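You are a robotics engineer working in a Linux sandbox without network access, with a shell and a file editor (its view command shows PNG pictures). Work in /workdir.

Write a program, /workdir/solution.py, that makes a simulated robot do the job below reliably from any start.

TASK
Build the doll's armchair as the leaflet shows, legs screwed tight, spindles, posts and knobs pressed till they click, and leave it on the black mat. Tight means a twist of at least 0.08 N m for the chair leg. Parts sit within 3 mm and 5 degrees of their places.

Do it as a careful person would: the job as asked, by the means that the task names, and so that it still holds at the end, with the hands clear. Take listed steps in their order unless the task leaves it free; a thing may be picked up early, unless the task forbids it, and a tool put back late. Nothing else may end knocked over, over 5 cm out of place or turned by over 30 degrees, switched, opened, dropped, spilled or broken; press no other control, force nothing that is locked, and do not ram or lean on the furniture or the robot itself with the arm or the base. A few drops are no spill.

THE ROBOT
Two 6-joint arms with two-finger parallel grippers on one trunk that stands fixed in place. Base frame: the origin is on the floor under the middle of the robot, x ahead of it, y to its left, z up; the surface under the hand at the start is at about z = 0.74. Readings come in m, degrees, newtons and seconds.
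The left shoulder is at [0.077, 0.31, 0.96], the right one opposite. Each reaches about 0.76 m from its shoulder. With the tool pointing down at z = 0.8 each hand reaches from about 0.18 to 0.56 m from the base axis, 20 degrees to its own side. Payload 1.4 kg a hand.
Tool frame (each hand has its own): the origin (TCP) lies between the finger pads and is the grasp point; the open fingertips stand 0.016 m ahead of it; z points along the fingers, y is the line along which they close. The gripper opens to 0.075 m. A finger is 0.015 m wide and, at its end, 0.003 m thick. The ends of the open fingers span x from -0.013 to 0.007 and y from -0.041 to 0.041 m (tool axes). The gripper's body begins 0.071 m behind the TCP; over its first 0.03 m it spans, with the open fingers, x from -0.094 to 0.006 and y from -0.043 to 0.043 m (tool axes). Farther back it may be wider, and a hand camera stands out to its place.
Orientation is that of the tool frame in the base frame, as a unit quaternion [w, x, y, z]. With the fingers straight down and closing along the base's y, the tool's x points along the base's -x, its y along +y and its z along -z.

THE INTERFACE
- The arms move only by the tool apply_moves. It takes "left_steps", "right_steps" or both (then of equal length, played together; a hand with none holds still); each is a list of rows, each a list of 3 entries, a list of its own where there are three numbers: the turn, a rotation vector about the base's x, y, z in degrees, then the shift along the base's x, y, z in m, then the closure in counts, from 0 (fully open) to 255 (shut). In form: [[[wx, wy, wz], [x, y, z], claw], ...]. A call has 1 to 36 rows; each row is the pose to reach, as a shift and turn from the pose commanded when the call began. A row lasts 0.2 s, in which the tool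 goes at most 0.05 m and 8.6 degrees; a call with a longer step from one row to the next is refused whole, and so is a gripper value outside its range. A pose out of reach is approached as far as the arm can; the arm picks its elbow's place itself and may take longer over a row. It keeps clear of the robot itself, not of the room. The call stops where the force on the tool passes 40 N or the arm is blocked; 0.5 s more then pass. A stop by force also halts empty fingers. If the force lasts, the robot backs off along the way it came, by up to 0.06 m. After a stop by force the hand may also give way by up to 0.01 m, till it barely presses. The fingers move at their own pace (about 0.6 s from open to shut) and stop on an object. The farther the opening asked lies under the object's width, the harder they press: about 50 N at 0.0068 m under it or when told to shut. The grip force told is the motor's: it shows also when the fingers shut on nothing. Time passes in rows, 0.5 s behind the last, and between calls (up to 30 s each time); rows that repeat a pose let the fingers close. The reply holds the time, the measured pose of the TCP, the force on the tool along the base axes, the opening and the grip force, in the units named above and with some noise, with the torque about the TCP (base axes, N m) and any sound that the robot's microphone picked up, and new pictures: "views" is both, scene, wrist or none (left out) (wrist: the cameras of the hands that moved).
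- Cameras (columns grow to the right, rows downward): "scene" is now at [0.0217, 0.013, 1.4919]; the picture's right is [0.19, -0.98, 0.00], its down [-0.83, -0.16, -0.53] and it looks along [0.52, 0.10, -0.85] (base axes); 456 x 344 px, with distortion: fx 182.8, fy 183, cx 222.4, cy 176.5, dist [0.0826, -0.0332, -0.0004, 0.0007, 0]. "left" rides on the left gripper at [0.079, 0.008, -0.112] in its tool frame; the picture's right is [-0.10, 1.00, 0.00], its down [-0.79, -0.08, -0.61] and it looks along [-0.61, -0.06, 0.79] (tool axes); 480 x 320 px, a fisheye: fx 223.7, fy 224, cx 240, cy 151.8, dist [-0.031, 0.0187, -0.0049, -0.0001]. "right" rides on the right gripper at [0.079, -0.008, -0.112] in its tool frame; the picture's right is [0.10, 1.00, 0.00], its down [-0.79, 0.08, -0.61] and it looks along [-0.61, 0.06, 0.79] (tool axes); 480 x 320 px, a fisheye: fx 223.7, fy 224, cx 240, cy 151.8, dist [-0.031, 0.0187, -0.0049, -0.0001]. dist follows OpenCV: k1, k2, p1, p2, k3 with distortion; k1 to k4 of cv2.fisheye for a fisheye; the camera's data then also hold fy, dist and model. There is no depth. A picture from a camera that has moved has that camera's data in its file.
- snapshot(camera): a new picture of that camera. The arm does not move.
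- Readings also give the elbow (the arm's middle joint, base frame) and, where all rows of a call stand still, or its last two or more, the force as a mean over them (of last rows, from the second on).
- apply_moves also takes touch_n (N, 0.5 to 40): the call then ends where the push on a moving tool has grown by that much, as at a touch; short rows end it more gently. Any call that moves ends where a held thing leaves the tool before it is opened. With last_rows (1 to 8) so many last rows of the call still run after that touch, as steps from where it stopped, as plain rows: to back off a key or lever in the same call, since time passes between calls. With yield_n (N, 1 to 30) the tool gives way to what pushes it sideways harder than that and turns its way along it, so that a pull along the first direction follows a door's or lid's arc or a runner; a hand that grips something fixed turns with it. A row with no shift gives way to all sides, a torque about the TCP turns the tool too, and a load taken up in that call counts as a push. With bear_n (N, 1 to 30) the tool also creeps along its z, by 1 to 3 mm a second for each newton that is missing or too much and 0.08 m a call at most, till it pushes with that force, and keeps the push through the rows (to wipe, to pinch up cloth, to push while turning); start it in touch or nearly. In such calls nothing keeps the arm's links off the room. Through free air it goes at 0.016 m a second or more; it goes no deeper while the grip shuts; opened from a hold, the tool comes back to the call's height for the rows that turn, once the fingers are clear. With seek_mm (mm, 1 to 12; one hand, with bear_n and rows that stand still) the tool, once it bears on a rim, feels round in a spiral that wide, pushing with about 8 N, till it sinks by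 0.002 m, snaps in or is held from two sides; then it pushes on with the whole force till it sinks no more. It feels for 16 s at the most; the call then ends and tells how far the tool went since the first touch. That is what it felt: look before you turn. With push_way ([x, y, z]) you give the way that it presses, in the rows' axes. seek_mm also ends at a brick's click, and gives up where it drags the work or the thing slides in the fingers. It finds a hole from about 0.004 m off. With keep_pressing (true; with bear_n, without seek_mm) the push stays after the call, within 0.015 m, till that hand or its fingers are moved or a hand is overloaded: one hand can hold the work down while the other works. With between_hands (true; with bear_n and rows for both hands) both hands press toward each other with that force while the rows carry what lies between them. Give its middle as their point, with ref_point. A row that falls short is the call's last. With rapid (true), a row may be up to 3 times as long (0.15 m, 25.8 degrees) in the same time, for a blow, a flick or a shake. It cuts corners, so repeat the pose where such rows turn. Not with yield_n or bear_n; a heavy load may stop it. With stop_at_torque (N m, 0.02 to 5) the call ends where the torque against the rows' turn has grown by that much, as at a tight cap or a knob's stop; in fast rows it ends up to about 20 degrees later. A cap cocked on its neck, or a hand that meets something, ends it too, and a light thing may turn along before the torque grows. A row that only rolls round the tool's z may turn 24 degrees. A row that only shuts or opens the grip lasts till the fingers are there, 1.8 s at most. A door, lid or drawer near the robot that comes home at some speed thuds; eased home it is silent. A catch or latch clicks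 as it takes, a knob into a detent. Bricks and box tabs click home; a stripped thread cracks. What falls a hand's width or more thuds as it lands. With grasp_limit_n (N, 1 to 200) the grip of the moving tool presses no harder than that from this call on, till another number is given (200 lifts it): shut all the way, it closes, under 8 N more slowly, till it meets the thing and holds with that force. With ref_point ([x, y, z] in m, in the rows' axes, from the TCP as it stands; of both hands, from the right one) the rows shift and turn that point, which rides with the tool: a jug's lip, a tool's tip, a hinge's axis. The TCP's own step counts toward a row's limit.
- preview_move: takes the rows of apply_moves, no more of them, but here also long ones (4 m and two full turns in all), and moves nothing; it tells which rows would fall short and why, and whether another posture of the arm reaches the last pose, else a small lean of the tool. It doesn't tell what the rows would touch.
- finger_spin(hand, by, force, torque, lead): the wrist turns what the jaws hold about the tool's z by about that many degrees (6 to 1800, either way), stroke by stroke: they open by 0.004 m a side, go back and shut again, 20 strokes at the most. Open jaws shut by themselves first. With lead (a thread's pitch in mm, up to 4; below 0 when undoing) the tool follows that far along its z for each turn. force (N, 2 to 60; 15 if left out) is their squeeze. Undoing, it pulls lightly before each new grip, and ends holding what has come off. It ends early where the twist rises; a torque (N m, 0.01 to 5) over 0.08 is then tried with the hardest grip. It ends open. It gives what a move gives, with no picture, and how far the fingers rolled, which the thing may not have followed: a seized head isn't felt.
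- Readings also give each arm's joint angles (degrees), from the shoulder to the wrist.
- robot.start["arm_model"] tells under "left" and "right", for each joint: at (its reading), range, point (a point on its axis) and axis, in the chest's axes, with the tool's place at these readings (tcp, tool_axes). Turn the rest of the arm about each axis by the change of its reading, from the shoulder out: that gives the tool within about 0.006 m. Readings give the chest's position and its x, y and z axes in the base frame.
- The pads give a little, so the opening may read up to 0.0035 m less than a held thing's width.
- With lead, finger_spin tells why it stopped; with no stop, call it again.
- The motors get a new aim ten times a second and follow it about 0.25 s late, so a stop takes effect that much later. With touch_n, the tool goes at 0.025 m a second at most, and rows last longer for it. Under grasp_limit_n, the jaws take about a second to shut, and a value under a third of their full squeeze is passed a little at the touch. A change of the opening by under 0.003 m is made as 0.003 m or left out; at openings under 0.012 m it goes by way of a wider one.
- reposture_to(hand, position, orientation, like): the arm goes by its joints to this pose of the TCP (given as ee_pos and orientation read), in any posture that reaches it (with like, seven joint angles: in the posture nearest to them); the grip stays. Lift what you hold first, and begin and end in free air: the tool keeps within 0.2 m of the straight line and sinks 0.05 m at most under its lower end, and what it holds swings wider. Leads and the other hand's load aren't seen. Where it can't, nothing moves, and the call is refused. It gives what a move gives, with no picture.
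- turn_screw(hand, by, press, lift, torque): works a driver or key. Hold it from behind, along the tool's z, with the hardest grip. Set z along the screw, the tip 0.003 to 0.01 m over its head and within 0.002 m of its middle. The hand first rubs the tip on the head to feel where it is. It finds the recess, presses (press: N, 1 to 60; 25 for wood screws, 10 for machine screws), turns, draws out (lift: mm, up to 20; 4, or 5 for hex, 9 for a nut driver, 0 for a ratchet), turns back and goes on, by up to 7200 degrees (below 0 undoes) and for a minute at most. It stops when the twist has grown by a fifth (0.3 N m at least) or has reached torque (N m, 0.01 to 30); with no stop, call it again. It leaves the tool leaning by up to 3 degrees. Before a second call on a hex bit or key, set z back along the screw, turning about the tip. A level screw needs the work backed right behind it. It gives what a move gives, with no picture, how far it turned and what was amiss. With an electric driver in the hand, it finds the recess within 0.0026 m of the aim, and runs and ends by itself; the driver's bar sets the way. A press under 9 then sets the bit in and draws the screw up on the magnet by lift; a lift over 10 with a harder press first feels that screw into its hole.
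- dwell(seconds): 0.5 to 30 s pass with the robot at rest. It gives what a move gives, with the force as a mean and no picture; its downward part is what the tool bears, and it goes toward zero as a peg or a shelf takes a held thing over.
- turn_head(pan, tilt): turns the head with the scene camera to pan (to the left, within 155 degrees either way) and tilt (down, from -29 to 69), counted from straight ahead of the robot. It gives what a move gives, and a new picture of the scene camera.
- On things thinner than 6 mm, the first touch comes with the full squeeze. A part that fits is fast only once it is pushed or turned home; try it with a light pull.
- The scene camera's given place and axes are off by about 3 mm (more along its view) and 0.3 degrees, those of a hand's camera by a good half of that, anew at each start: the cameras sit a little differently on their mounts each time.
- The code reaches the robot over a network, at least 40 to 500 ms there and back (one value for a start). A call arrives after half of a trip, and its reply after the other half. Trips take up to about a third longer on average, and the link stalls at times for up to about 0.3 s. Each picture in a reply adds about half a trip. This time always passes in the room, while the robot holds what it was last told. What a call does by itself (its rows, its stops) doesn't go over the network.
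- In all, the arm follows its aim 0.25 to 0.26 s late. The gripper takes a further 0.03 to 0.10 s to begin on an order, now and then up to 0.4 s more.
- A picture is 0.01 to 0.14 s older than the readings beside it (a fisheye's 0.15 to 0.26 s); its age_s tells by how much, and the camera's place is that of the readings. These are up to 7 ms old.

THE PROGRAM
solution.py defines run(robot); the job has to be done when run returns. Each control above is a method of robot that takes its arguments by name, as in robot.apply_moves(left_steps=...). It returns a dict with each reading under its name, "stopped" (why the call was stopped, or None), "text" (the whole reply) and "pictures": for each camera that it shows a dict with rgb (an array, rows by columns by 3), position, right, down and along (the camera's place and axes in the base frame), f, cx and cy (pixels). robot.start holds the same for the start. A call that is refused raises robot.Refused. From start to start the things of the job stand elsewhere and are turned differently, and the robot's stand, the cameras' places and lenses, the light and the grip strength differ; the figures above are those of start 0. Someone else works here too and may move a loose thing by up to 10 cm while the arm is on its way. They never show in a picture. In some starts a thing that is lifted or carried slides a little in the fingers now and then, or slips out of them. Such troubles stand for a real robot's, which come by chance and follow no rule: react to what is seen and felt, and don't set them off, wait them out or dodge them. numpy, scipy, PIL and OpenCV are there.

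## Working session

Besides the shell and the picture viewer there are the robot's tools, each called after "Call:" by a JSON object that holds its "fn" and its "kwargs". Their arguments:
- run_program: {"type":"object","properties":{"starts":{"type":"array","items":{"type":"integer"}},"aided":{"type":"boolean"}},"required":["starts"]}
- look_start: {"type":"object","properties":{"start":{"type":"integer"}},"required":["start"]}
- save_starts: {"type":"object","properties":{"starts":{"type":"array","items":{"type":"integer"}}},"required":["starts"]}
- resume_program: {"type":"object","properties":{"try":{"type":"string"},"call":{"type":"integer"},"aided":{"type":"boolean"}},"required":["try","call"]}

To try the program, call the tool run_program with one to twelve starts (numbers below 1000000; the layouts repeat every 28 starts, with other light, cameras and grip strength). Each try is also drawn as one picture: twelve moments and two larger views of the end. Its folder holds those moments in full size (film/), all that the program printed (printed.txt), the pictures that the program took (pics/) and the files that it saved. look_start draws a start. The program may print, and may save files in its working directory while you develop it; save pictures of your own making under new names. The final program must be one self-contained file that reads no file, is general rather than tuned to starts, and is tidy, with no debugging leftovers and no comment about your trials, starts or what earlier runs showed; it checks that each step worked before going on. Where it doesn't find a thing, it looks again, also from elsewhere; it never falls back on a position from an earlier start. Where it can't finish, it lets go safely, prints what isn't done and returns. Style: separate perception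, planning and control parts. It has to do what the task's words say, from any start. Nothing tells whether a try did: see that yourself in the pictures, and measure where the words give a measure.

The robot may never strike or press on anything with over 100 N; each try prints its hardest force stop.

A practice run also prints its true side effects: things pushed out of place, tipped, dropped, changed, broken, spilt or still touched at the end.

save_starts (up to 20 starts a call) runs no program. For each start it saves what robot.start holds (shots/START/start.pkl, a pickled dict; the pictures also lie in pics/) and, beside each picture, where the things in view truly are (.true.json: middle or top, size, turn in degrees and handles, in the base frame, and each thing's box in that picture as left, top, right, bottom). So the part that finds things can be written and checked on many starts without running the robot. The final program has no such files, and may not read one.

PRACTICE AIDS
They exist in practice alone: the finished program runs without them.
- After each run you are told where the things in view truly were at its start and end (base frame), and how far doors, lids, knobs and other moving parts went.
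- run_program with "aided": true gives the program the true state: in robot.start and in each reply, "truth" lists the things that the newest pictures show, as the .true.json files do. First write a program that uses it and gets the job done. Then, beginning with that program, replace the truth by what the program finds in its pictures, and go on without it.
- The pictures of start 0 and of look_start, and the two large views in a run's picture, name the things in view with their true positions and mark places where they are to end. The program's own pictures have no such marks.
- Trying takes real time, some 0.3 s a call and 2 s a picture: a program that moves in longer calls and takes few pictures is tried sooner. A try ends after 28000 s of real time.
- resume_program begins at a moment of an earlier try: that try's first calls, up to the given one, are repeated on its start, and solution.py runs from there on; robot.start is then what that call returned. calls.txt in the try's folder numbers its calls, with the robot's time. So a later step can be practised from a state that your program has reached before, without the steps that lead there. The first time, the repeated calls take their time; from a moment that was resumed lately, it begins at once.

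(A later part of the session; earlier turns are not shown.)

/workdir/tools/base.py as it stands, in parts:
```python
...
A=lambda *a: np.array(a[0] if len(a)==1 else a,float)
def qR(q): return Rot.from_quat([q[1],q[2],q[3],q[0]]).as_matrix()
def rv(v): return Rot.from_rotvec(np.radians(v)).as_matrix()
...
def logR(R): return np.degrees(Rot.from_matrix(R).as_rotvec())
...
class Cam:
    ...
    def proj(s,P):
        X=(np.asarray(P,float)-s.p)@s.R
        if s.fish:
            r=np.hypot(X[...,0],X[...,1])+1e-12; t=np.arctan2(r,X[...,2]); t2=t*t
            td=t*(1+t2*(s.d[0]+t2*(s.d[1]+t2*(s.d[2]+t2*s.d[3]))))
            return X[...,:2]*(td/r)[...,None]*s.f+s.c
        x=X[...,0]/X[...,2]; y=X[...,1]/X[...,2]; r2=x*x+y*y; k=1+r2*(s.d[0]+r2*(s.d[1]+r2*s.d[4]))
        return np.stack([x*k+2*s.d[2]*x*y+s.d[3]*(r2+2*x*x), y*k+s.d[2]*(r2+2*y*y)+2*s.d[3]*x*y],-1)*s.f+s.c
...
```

View /workdir/view/a.png

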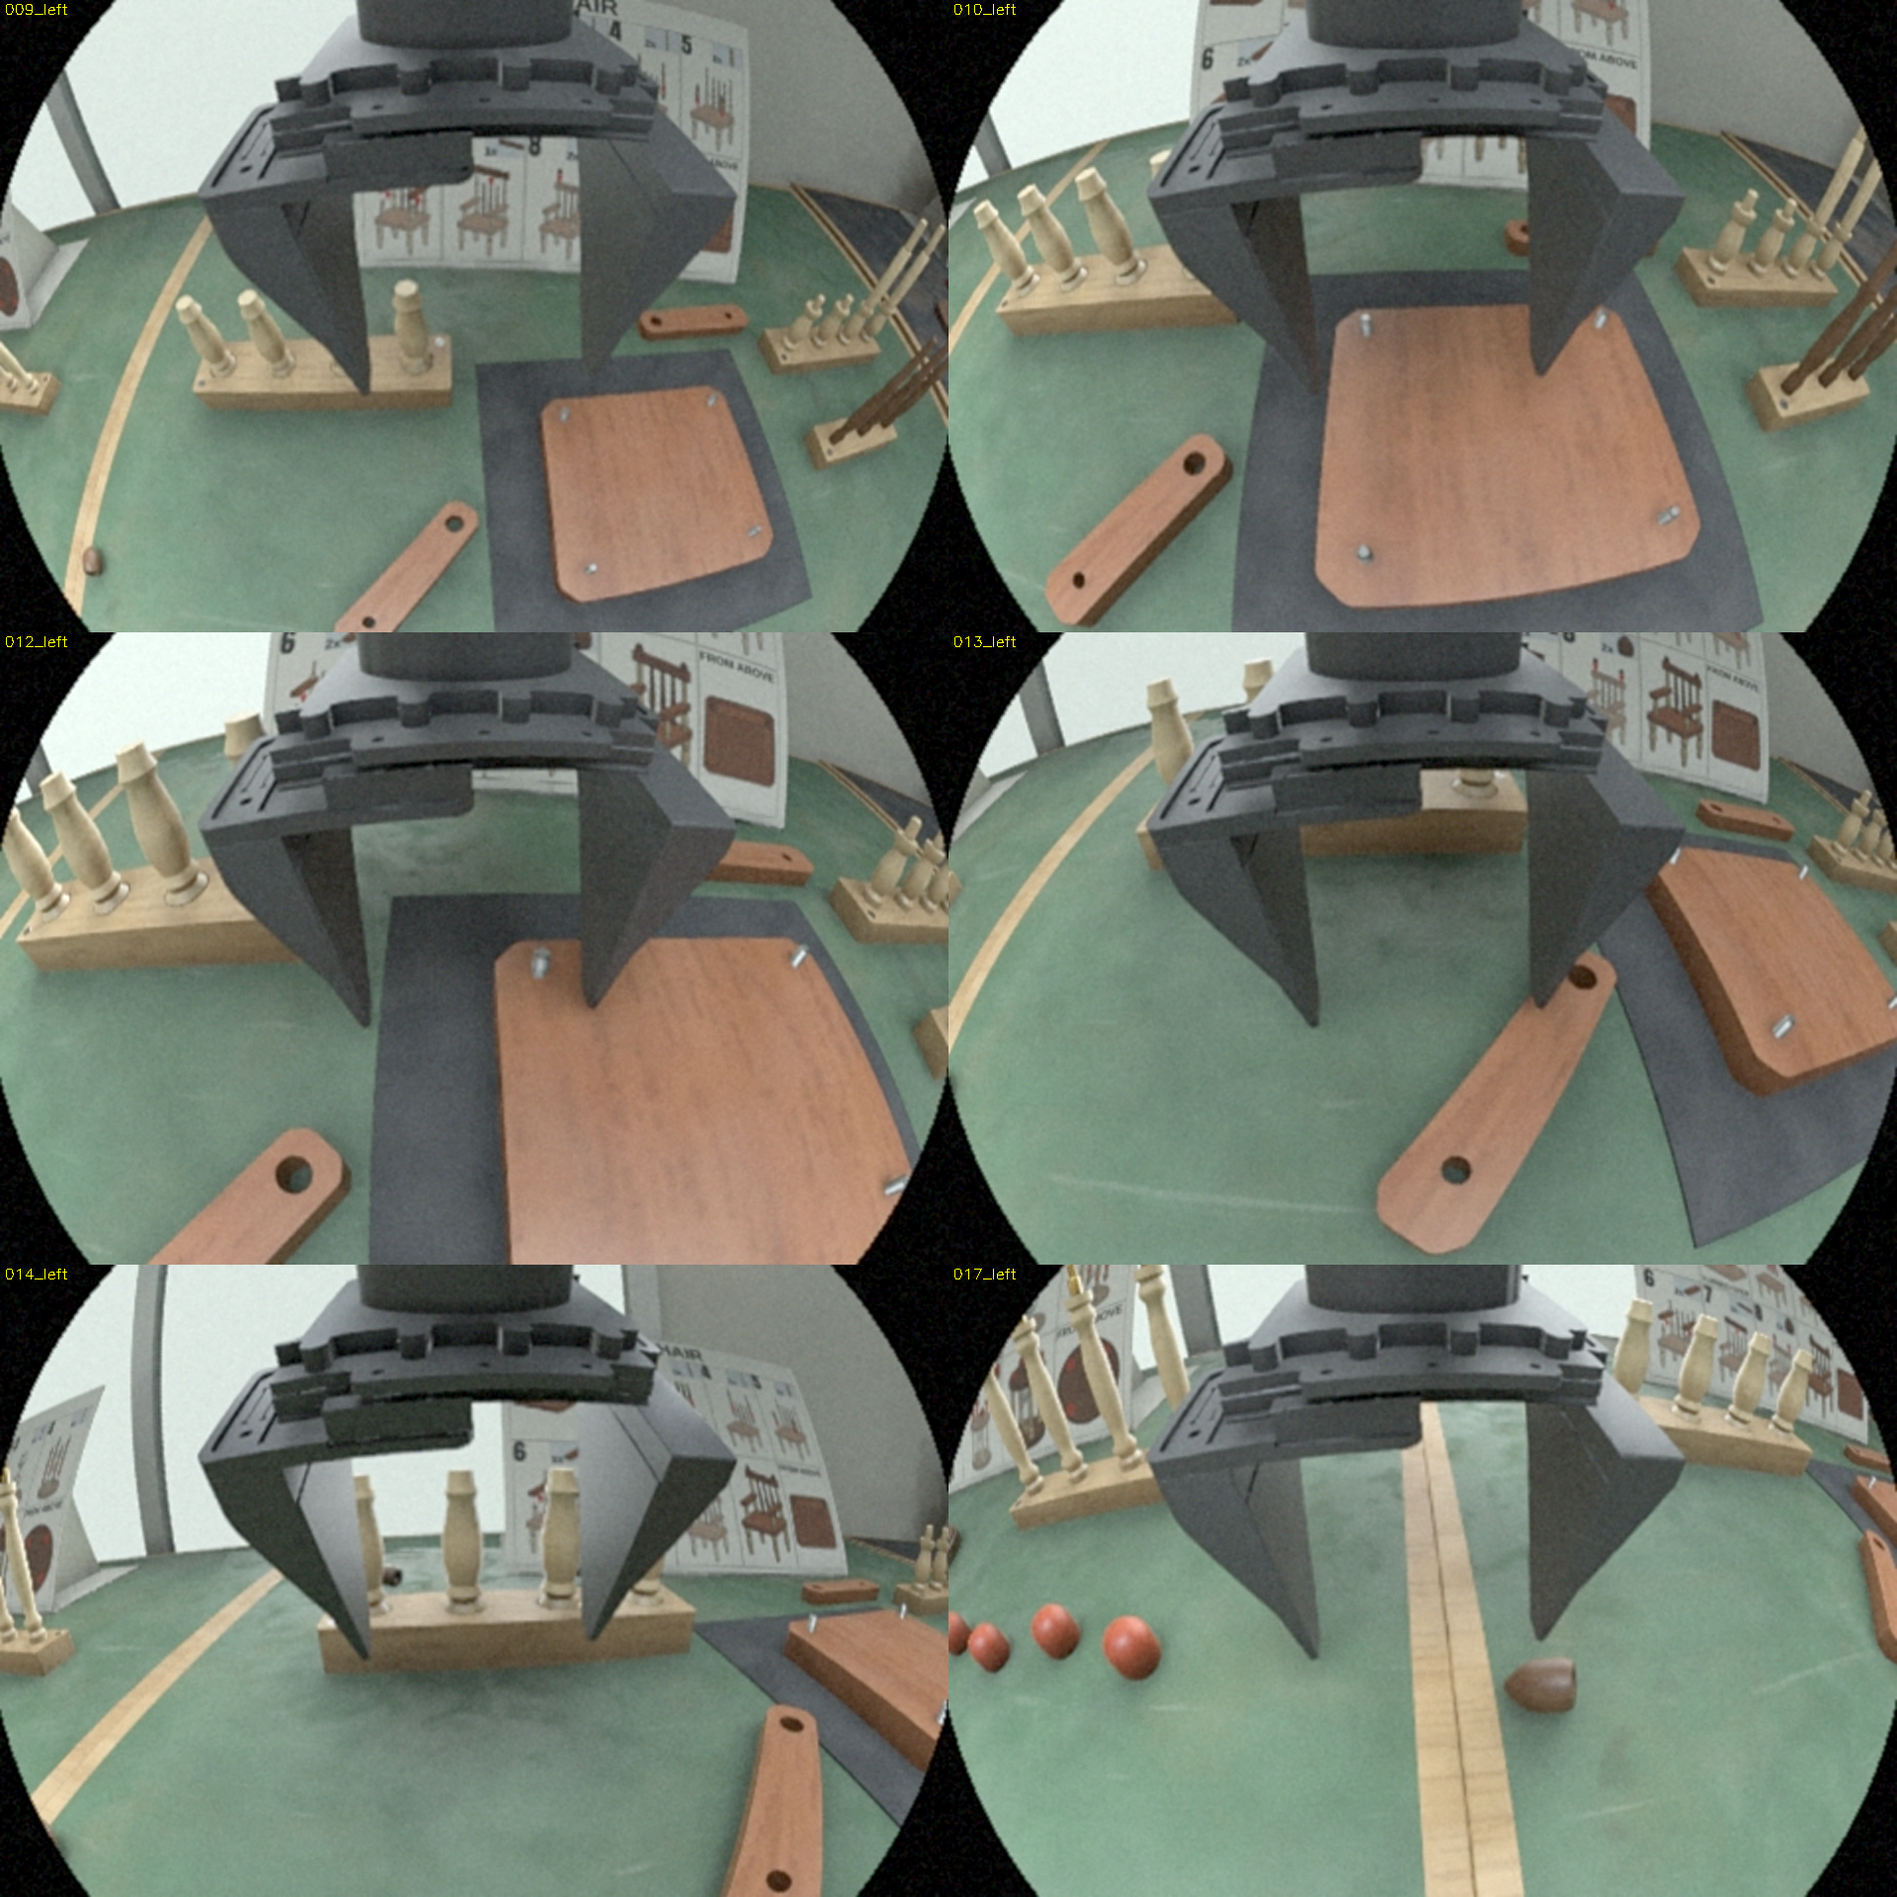

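View /workdir/view/b.png

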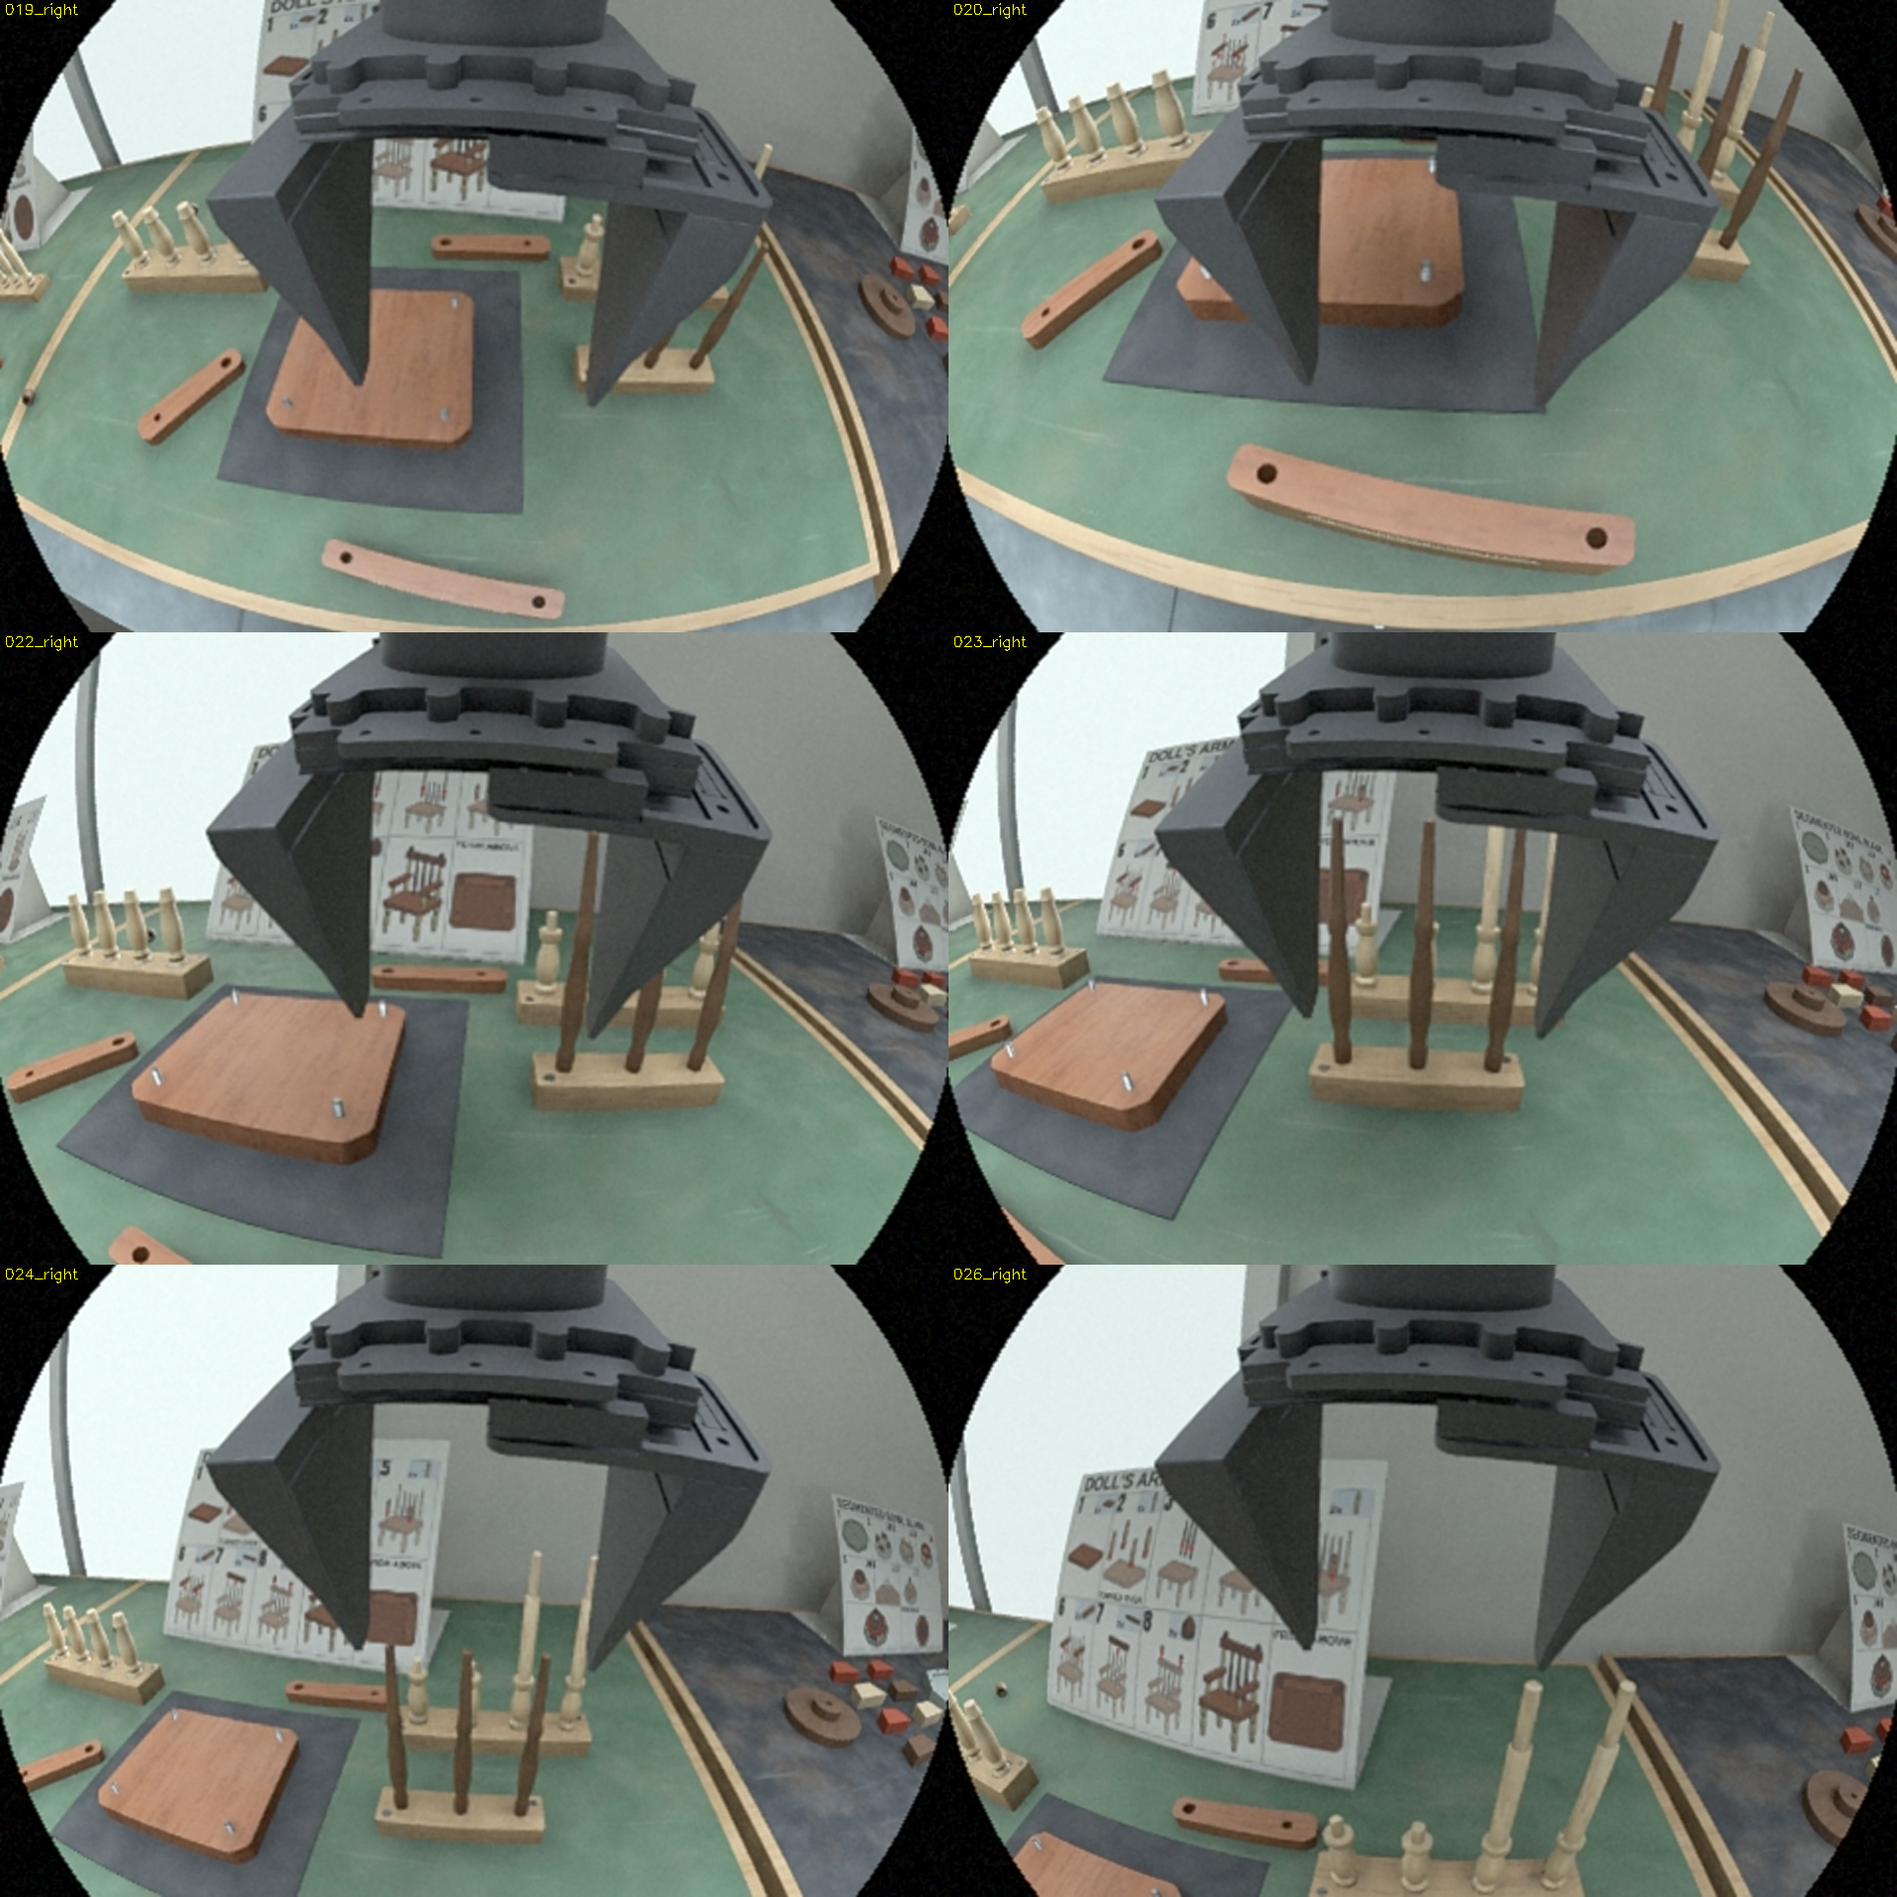

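```bash
cd /workdir; cat > tools/kin0.py <<'E'
import sys; sys.path.insert(0,'/workdir/tools')
from base import *
log=pickle.load(open('/workdir/runs/004_start0/log.pkl','rb'))
am=log[0][2]['arm_model']
def fk(m,q):
    R=np.eye(3); t=np.zeros(3)
    for j in range(7):
        a=A(m['axis'][j])
        if not a.any(): continue
        Rj=rv(a/np.linalg.norm(a)*(q[j]-m['at'][j])); p=A(m['point'][j])
        t=t+R@(p-Rj@p); R=R@Rj
    return R@A(m['tcp'])+t+A(0,0,0.96),R@A(m['tool_axes']).T
for h in ('left','right'):
    m=am[h]
    # zero configuration
    q0=[0,0,0,90,0,90,0]
    R=np.eye(3); t=np.zeros(3)
    for j in range(7):
        a=A(m['axis'][j])
        if not a.any(): continue
        p=A(m['point'][j]); print(j,R@p+t,R@a)
        Rj=rv(a/np.linalg.norm(a)*(q0[j]-m['at'][j])); t=t+R@(p-Rj@p); R=R@Rj
    print(fk(m,q0))
    for name,kw,r,cmd in log:
        if h+'_steps' in kw:
            p,R=fk(m,r[h+'_joint angles']); Rr=qR(r[h+'_orientation']); pr=A(r[h+'_ee_pos'])
            c=Cam(r['pictures'][h])
            print(((p-pr)*1e3).round(1),logR(R@Rr.T).round(2),'cam in tool',Rr.T@(c.p-pr),logR(Rr.T@c.R).round(2),r['pictures'][h]['age_s'])
E
python3 tools/kin0.py
```

```text
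0 [ 0.06    0.3    -0.0409] [ 0.  0. -1.]
1 [ 0.08    0.2999 -0.    ] [-0.      0.9999  0.    ]
3 [0.0799 0.3    0.264 ] [-0.      0.9999  0.    ]
4 [0.325 0.3   0.324] [-0.      0.9999  0.    ]
5 [0.3989 0.3001 0.3636] [-0. -0.  1.]
6 [0.4343 0.3    0.324 ] [-1. -0. -0.]
(array([0.5653, 0.3001, 1.2401]), array([[ 0.0001, -0.    ,  1.    ],
       [ 0.    ,  1.    ,  0.    ],
       [-1.    ,  0.0001,  0.    ]]))
[ 0.1 -0.1 -0.1] [-0.02 -0.03 -0.04] cam in tool [ 0.0792  0.0082 -0.1122] [-28.43 -31.41  91.73] 0.163
[-0.2 -0.1 -0.2] [0.04 0.02 0.13] cam in tool [ 0.0791  0.008  -0.1125] [-28.56 -31.3   91.75] 0.174
[0.1 0.2 0.5] [ 0.1  -0.05  0.03] cam in tool [ 0.0792  0.0078 -0.1126] [-28.46 -31.34  91.83] 0.164
[ 0.4 -0.4 -0.1] [-0.03 -0.03 -0.1 ] cam in tool [ 0.0788  0.0082 -0.112 ] [-28.37 -31.41  91.78] 0.188
[-0.4  0.3 -0.4] [0.08 0.09 0.07] cam in tool [ 0.0792  0.0083 -0.1128] [-28.47 -31.33  91.76] 0.165
[ 0.1 -0.2  0.1] [ 0.   -0.01 -0.02] cam in tool [ 0.0792  0.008  -0.1124] [-28.4  -31.37  91.83] 0.186
[0.3 0.2 0.3] [-0.09 -0.01 -0.04] cam in tool [ 0.0786  0.0085 -0.1124] [-28.37 -31.39  91.75] 0.165
[-0.3  0.1 -0.4] [0.12 0.09 0.02] cam in tool [ 0.0792  0.0079 -0.1123] [-28.49 -31.27  91.75] 0.167
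[-0.  -0.4  0.3] [ 0.02  0.05 -0.05] cam in tool [ 0.0789  0.0078 -0.1126] [-28.43 -31.31  91.75] 0.177
[ 0.6 -0.   0.2] [-0.06 -0.05  0.04] cam in tool [ 0.0789  0.008  -0.1124] [-28.4  -31.35  91.75] 0.158
[ 0.   0.4 -0.3] [-0.02  0.06 -0.02] cam in tool [ 0.0793  0.0085 -0.1123] [-28.37 -31.36  91.87] 0.183
[0.3 0.5 0.2] [ 0.07 -0.05 -0.05] cam in tool [ 0.079   0.0083 -0.1126] [-28.44 -31.33  91.87] 0.188
[-0.1 -0.2 -0.2] [-0.06  0.   -0.04] cam in tool [ 0.0792  0.0082 -0.1123] [-28.45 -31.42  91.79] 0.168
[-0.1 -0.1 -0.1] [-0.08  0.   -0.13] cam in tool [ 0.0793  0.0086 -0.112 ] [-28.45 -31.46  91.82] 0.18
0 [ 0.06   -0.3    -0.0409] [0. 0. 1.]
1 [ 0.08 -0.3  -0.  ] [-0.      1.0001  0.    ]
3 [ 0.08  -0.3    0.264] [-0.      1.0001  0.    ]
4 [ 0.325  -0.2999  0.324 ] [-0.      1.0001  0.    ]
5 [ 0.399  -0.3     0.3634] [-0.0001 -0.     -1.0001]
6 [ 0.4343 -0.3     0.324 ] [1.     0.0001 0.    ]
(array([ 0.5653, -0.3   ,  1.2399]), array([[-0.    , -0.0001,  1.    ],
       [ 0.    ,  1.    ,  0.0001],
       [-1.    ,  0.    ,  0.    ]]))
[-0.3  0.1  0.3] [ 0.07  0.01 -0.01] cam in tool [ 0.0783 -0.0076 -0.112 ] [-30.59 -27.73  81.14] 0.175
[0.1 0.3 0.2] [ 0.1   0.05 -0.01] cam in tool [ 0.078  -0.0077 -0.1121] [-30.52 -27.64  81.12] 0.183
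[0.4 0.2 0.2] [ 0.02 -0.06 -0.05] cam in tool [ 0.0782 -0.0072 -0.1117] [-30.55 -27.8   81.14] 0.185
[-0.  -0.2 -0.2] [-0.03 -0.09 -0.02] cam in tool [ 0.0787 -0.0076 -0.1115] [-30.62 -27.82  81.04] 0.172
[ 0.1  0.  -0.1] [-0.04  0.06 -0.05] cam in tool [ 0.0788 -0.0074 -0.1115] [-30.52 -27.74  81.11] 0.186
[ 0.  -0.2  0.2] [-0.09  0.02 -0.02] cam in tool [ 0.0784 -0.0077 -0.1116] [-30.53 -27.74  81.07] 0.188
[-0.  -0.3 -0.1] [0.06 0.04 0.09] cam in tool [ 0.0787 -0.0078 -0.1114] [-30.67 -27.68  81.12] 0.17
[-0.   0.3  0.3] [ 0.1  -0.16  0.1 ] cam in tool [ 0.0792 -0.008  -0.1114] [-30.71 -27.76  81.13] 0.169
[-0.2  0.2  0.1] [-0.04  0.01  0.06] cam in tool [ 0.0787 -0.0077 -0.1117] [-30.56 -27.69  81.09] 0.174
[ 0.4 -0.2  0.6] [ 0.02 -0.15 -0.09] cam in tool [ 0.0785 -0.0077 -0.1115] [-30.57 -27.79  81.1 ] 0.164
```

```bash
cd /workdir; cat > tools/crop.py <<'E'
import sys,cv2,numpy as np,os
# crop.py out scale cols file:x0,y0,x1,y1 ... (coordinates in the picture turned upright for hand cameras)
out,sc,cols=sys.argv[1],int(sys.argv[2]),int(sys.argv[3]); ims=[]
for a in sys.argv[4:]:
    f,b=a.split(':'); x0,y0,x1,y1=map(int,b.split(','))
    im=cv2.imread(f)
    if im.shape[:2]==(320,480): im=im[::-1,::-1]
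    im=(255*(im/255.)**float(os.environ.get('G',0.75))).astype(np.uint8)
    im=cv2.resize(im[y0:y1,x0:x1],None,fx=sc,fy=sc,interpolation=cv2.INTER_CUBIC)
    for x in range((x0+9)//10*10,x1,10):
        cv2.line(im,(int((x-x0+.5)*sc),0),(int((x-x0+.5)*sc),6),(0,255,255)); 
        if x%20==0: cv2.putText(im,str(x),(int((x-x0)*sc)-10,18),0,0.35,(0,255,255),1)
    for y in range((y0+9)//10*10,y1,10):
        cv2.line(im,(0,int((y-y0+.5)*sc)),(6,int((y-y0+.5)*sc)),(0,255,255)); 
        if y%20==0: cv2.putText(im,str(y),(8,int((y-y0)*sc)+6),0,0.35,(0,255,255),1)
    ims.append(im)
H=max(i.shape[0] for i in ims); W=max(i.shape[1] for i in ims)
ims=[cv2.copyMakeBorder(i,0,H-i.shape[0],0,W-i.shape[1],0) for i in ims]
while len(ims)%cols: ims.append(np.zeros_like(ims[0]))
cv2.imwrite(out,np.vstack([np.hstack(ims[i:i+cols]) for i in range(0,len(ims),cols)]))
E
P=runs/004_start0/pics; python3 tools/crop.py view/a.png 6 2 $P/030_right.png:170,130,350,270 $P/012_left.png:0,40,180,180 
python3 - <<'E'
import sys; sys.path.insert(0,'/workdir/tools')
from base import *
log=pickle.load(open('/workdir/runs/004_start0/log.pkl','rb'))
ims=[]
for i,h in [(0,'left'),(7,'left'),(8,'left'),(9,'left'),(15,'right'),(16,'right')]:
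    c=Cam(log[i][2]['pictures'][h]); im=cv2.resize(c.rgb[...,::-1],None,fx=1.5,fy=1.5)
    for ctr,sx,sy,z in (((0.43,-0.012),.125,.125,.742),((0.429,-0.0125),.075,.084,.76)):
        cs=A([[-sx,-sy],[sx,-sy],[sx,sy],[-sx,sy],[-sx,-sy]])+ctr
        P=np.vstack([np.linspace(cs[k],cs[k+1],30) for k in range(4)])
        for u in c.proj(np.c_[P,np.full(len(P),z)]): cv2.circle(im,tuple((u*1.5).astype(int)),1,(0,255,255),-1)
    ims.append(im[::-1,::-1])
cv2.imwrite('view/b.png',np.vstack([np.hstack(ims[i:i+2]) for i in (0,2,4)]))
E
```

```text
(no output)
```

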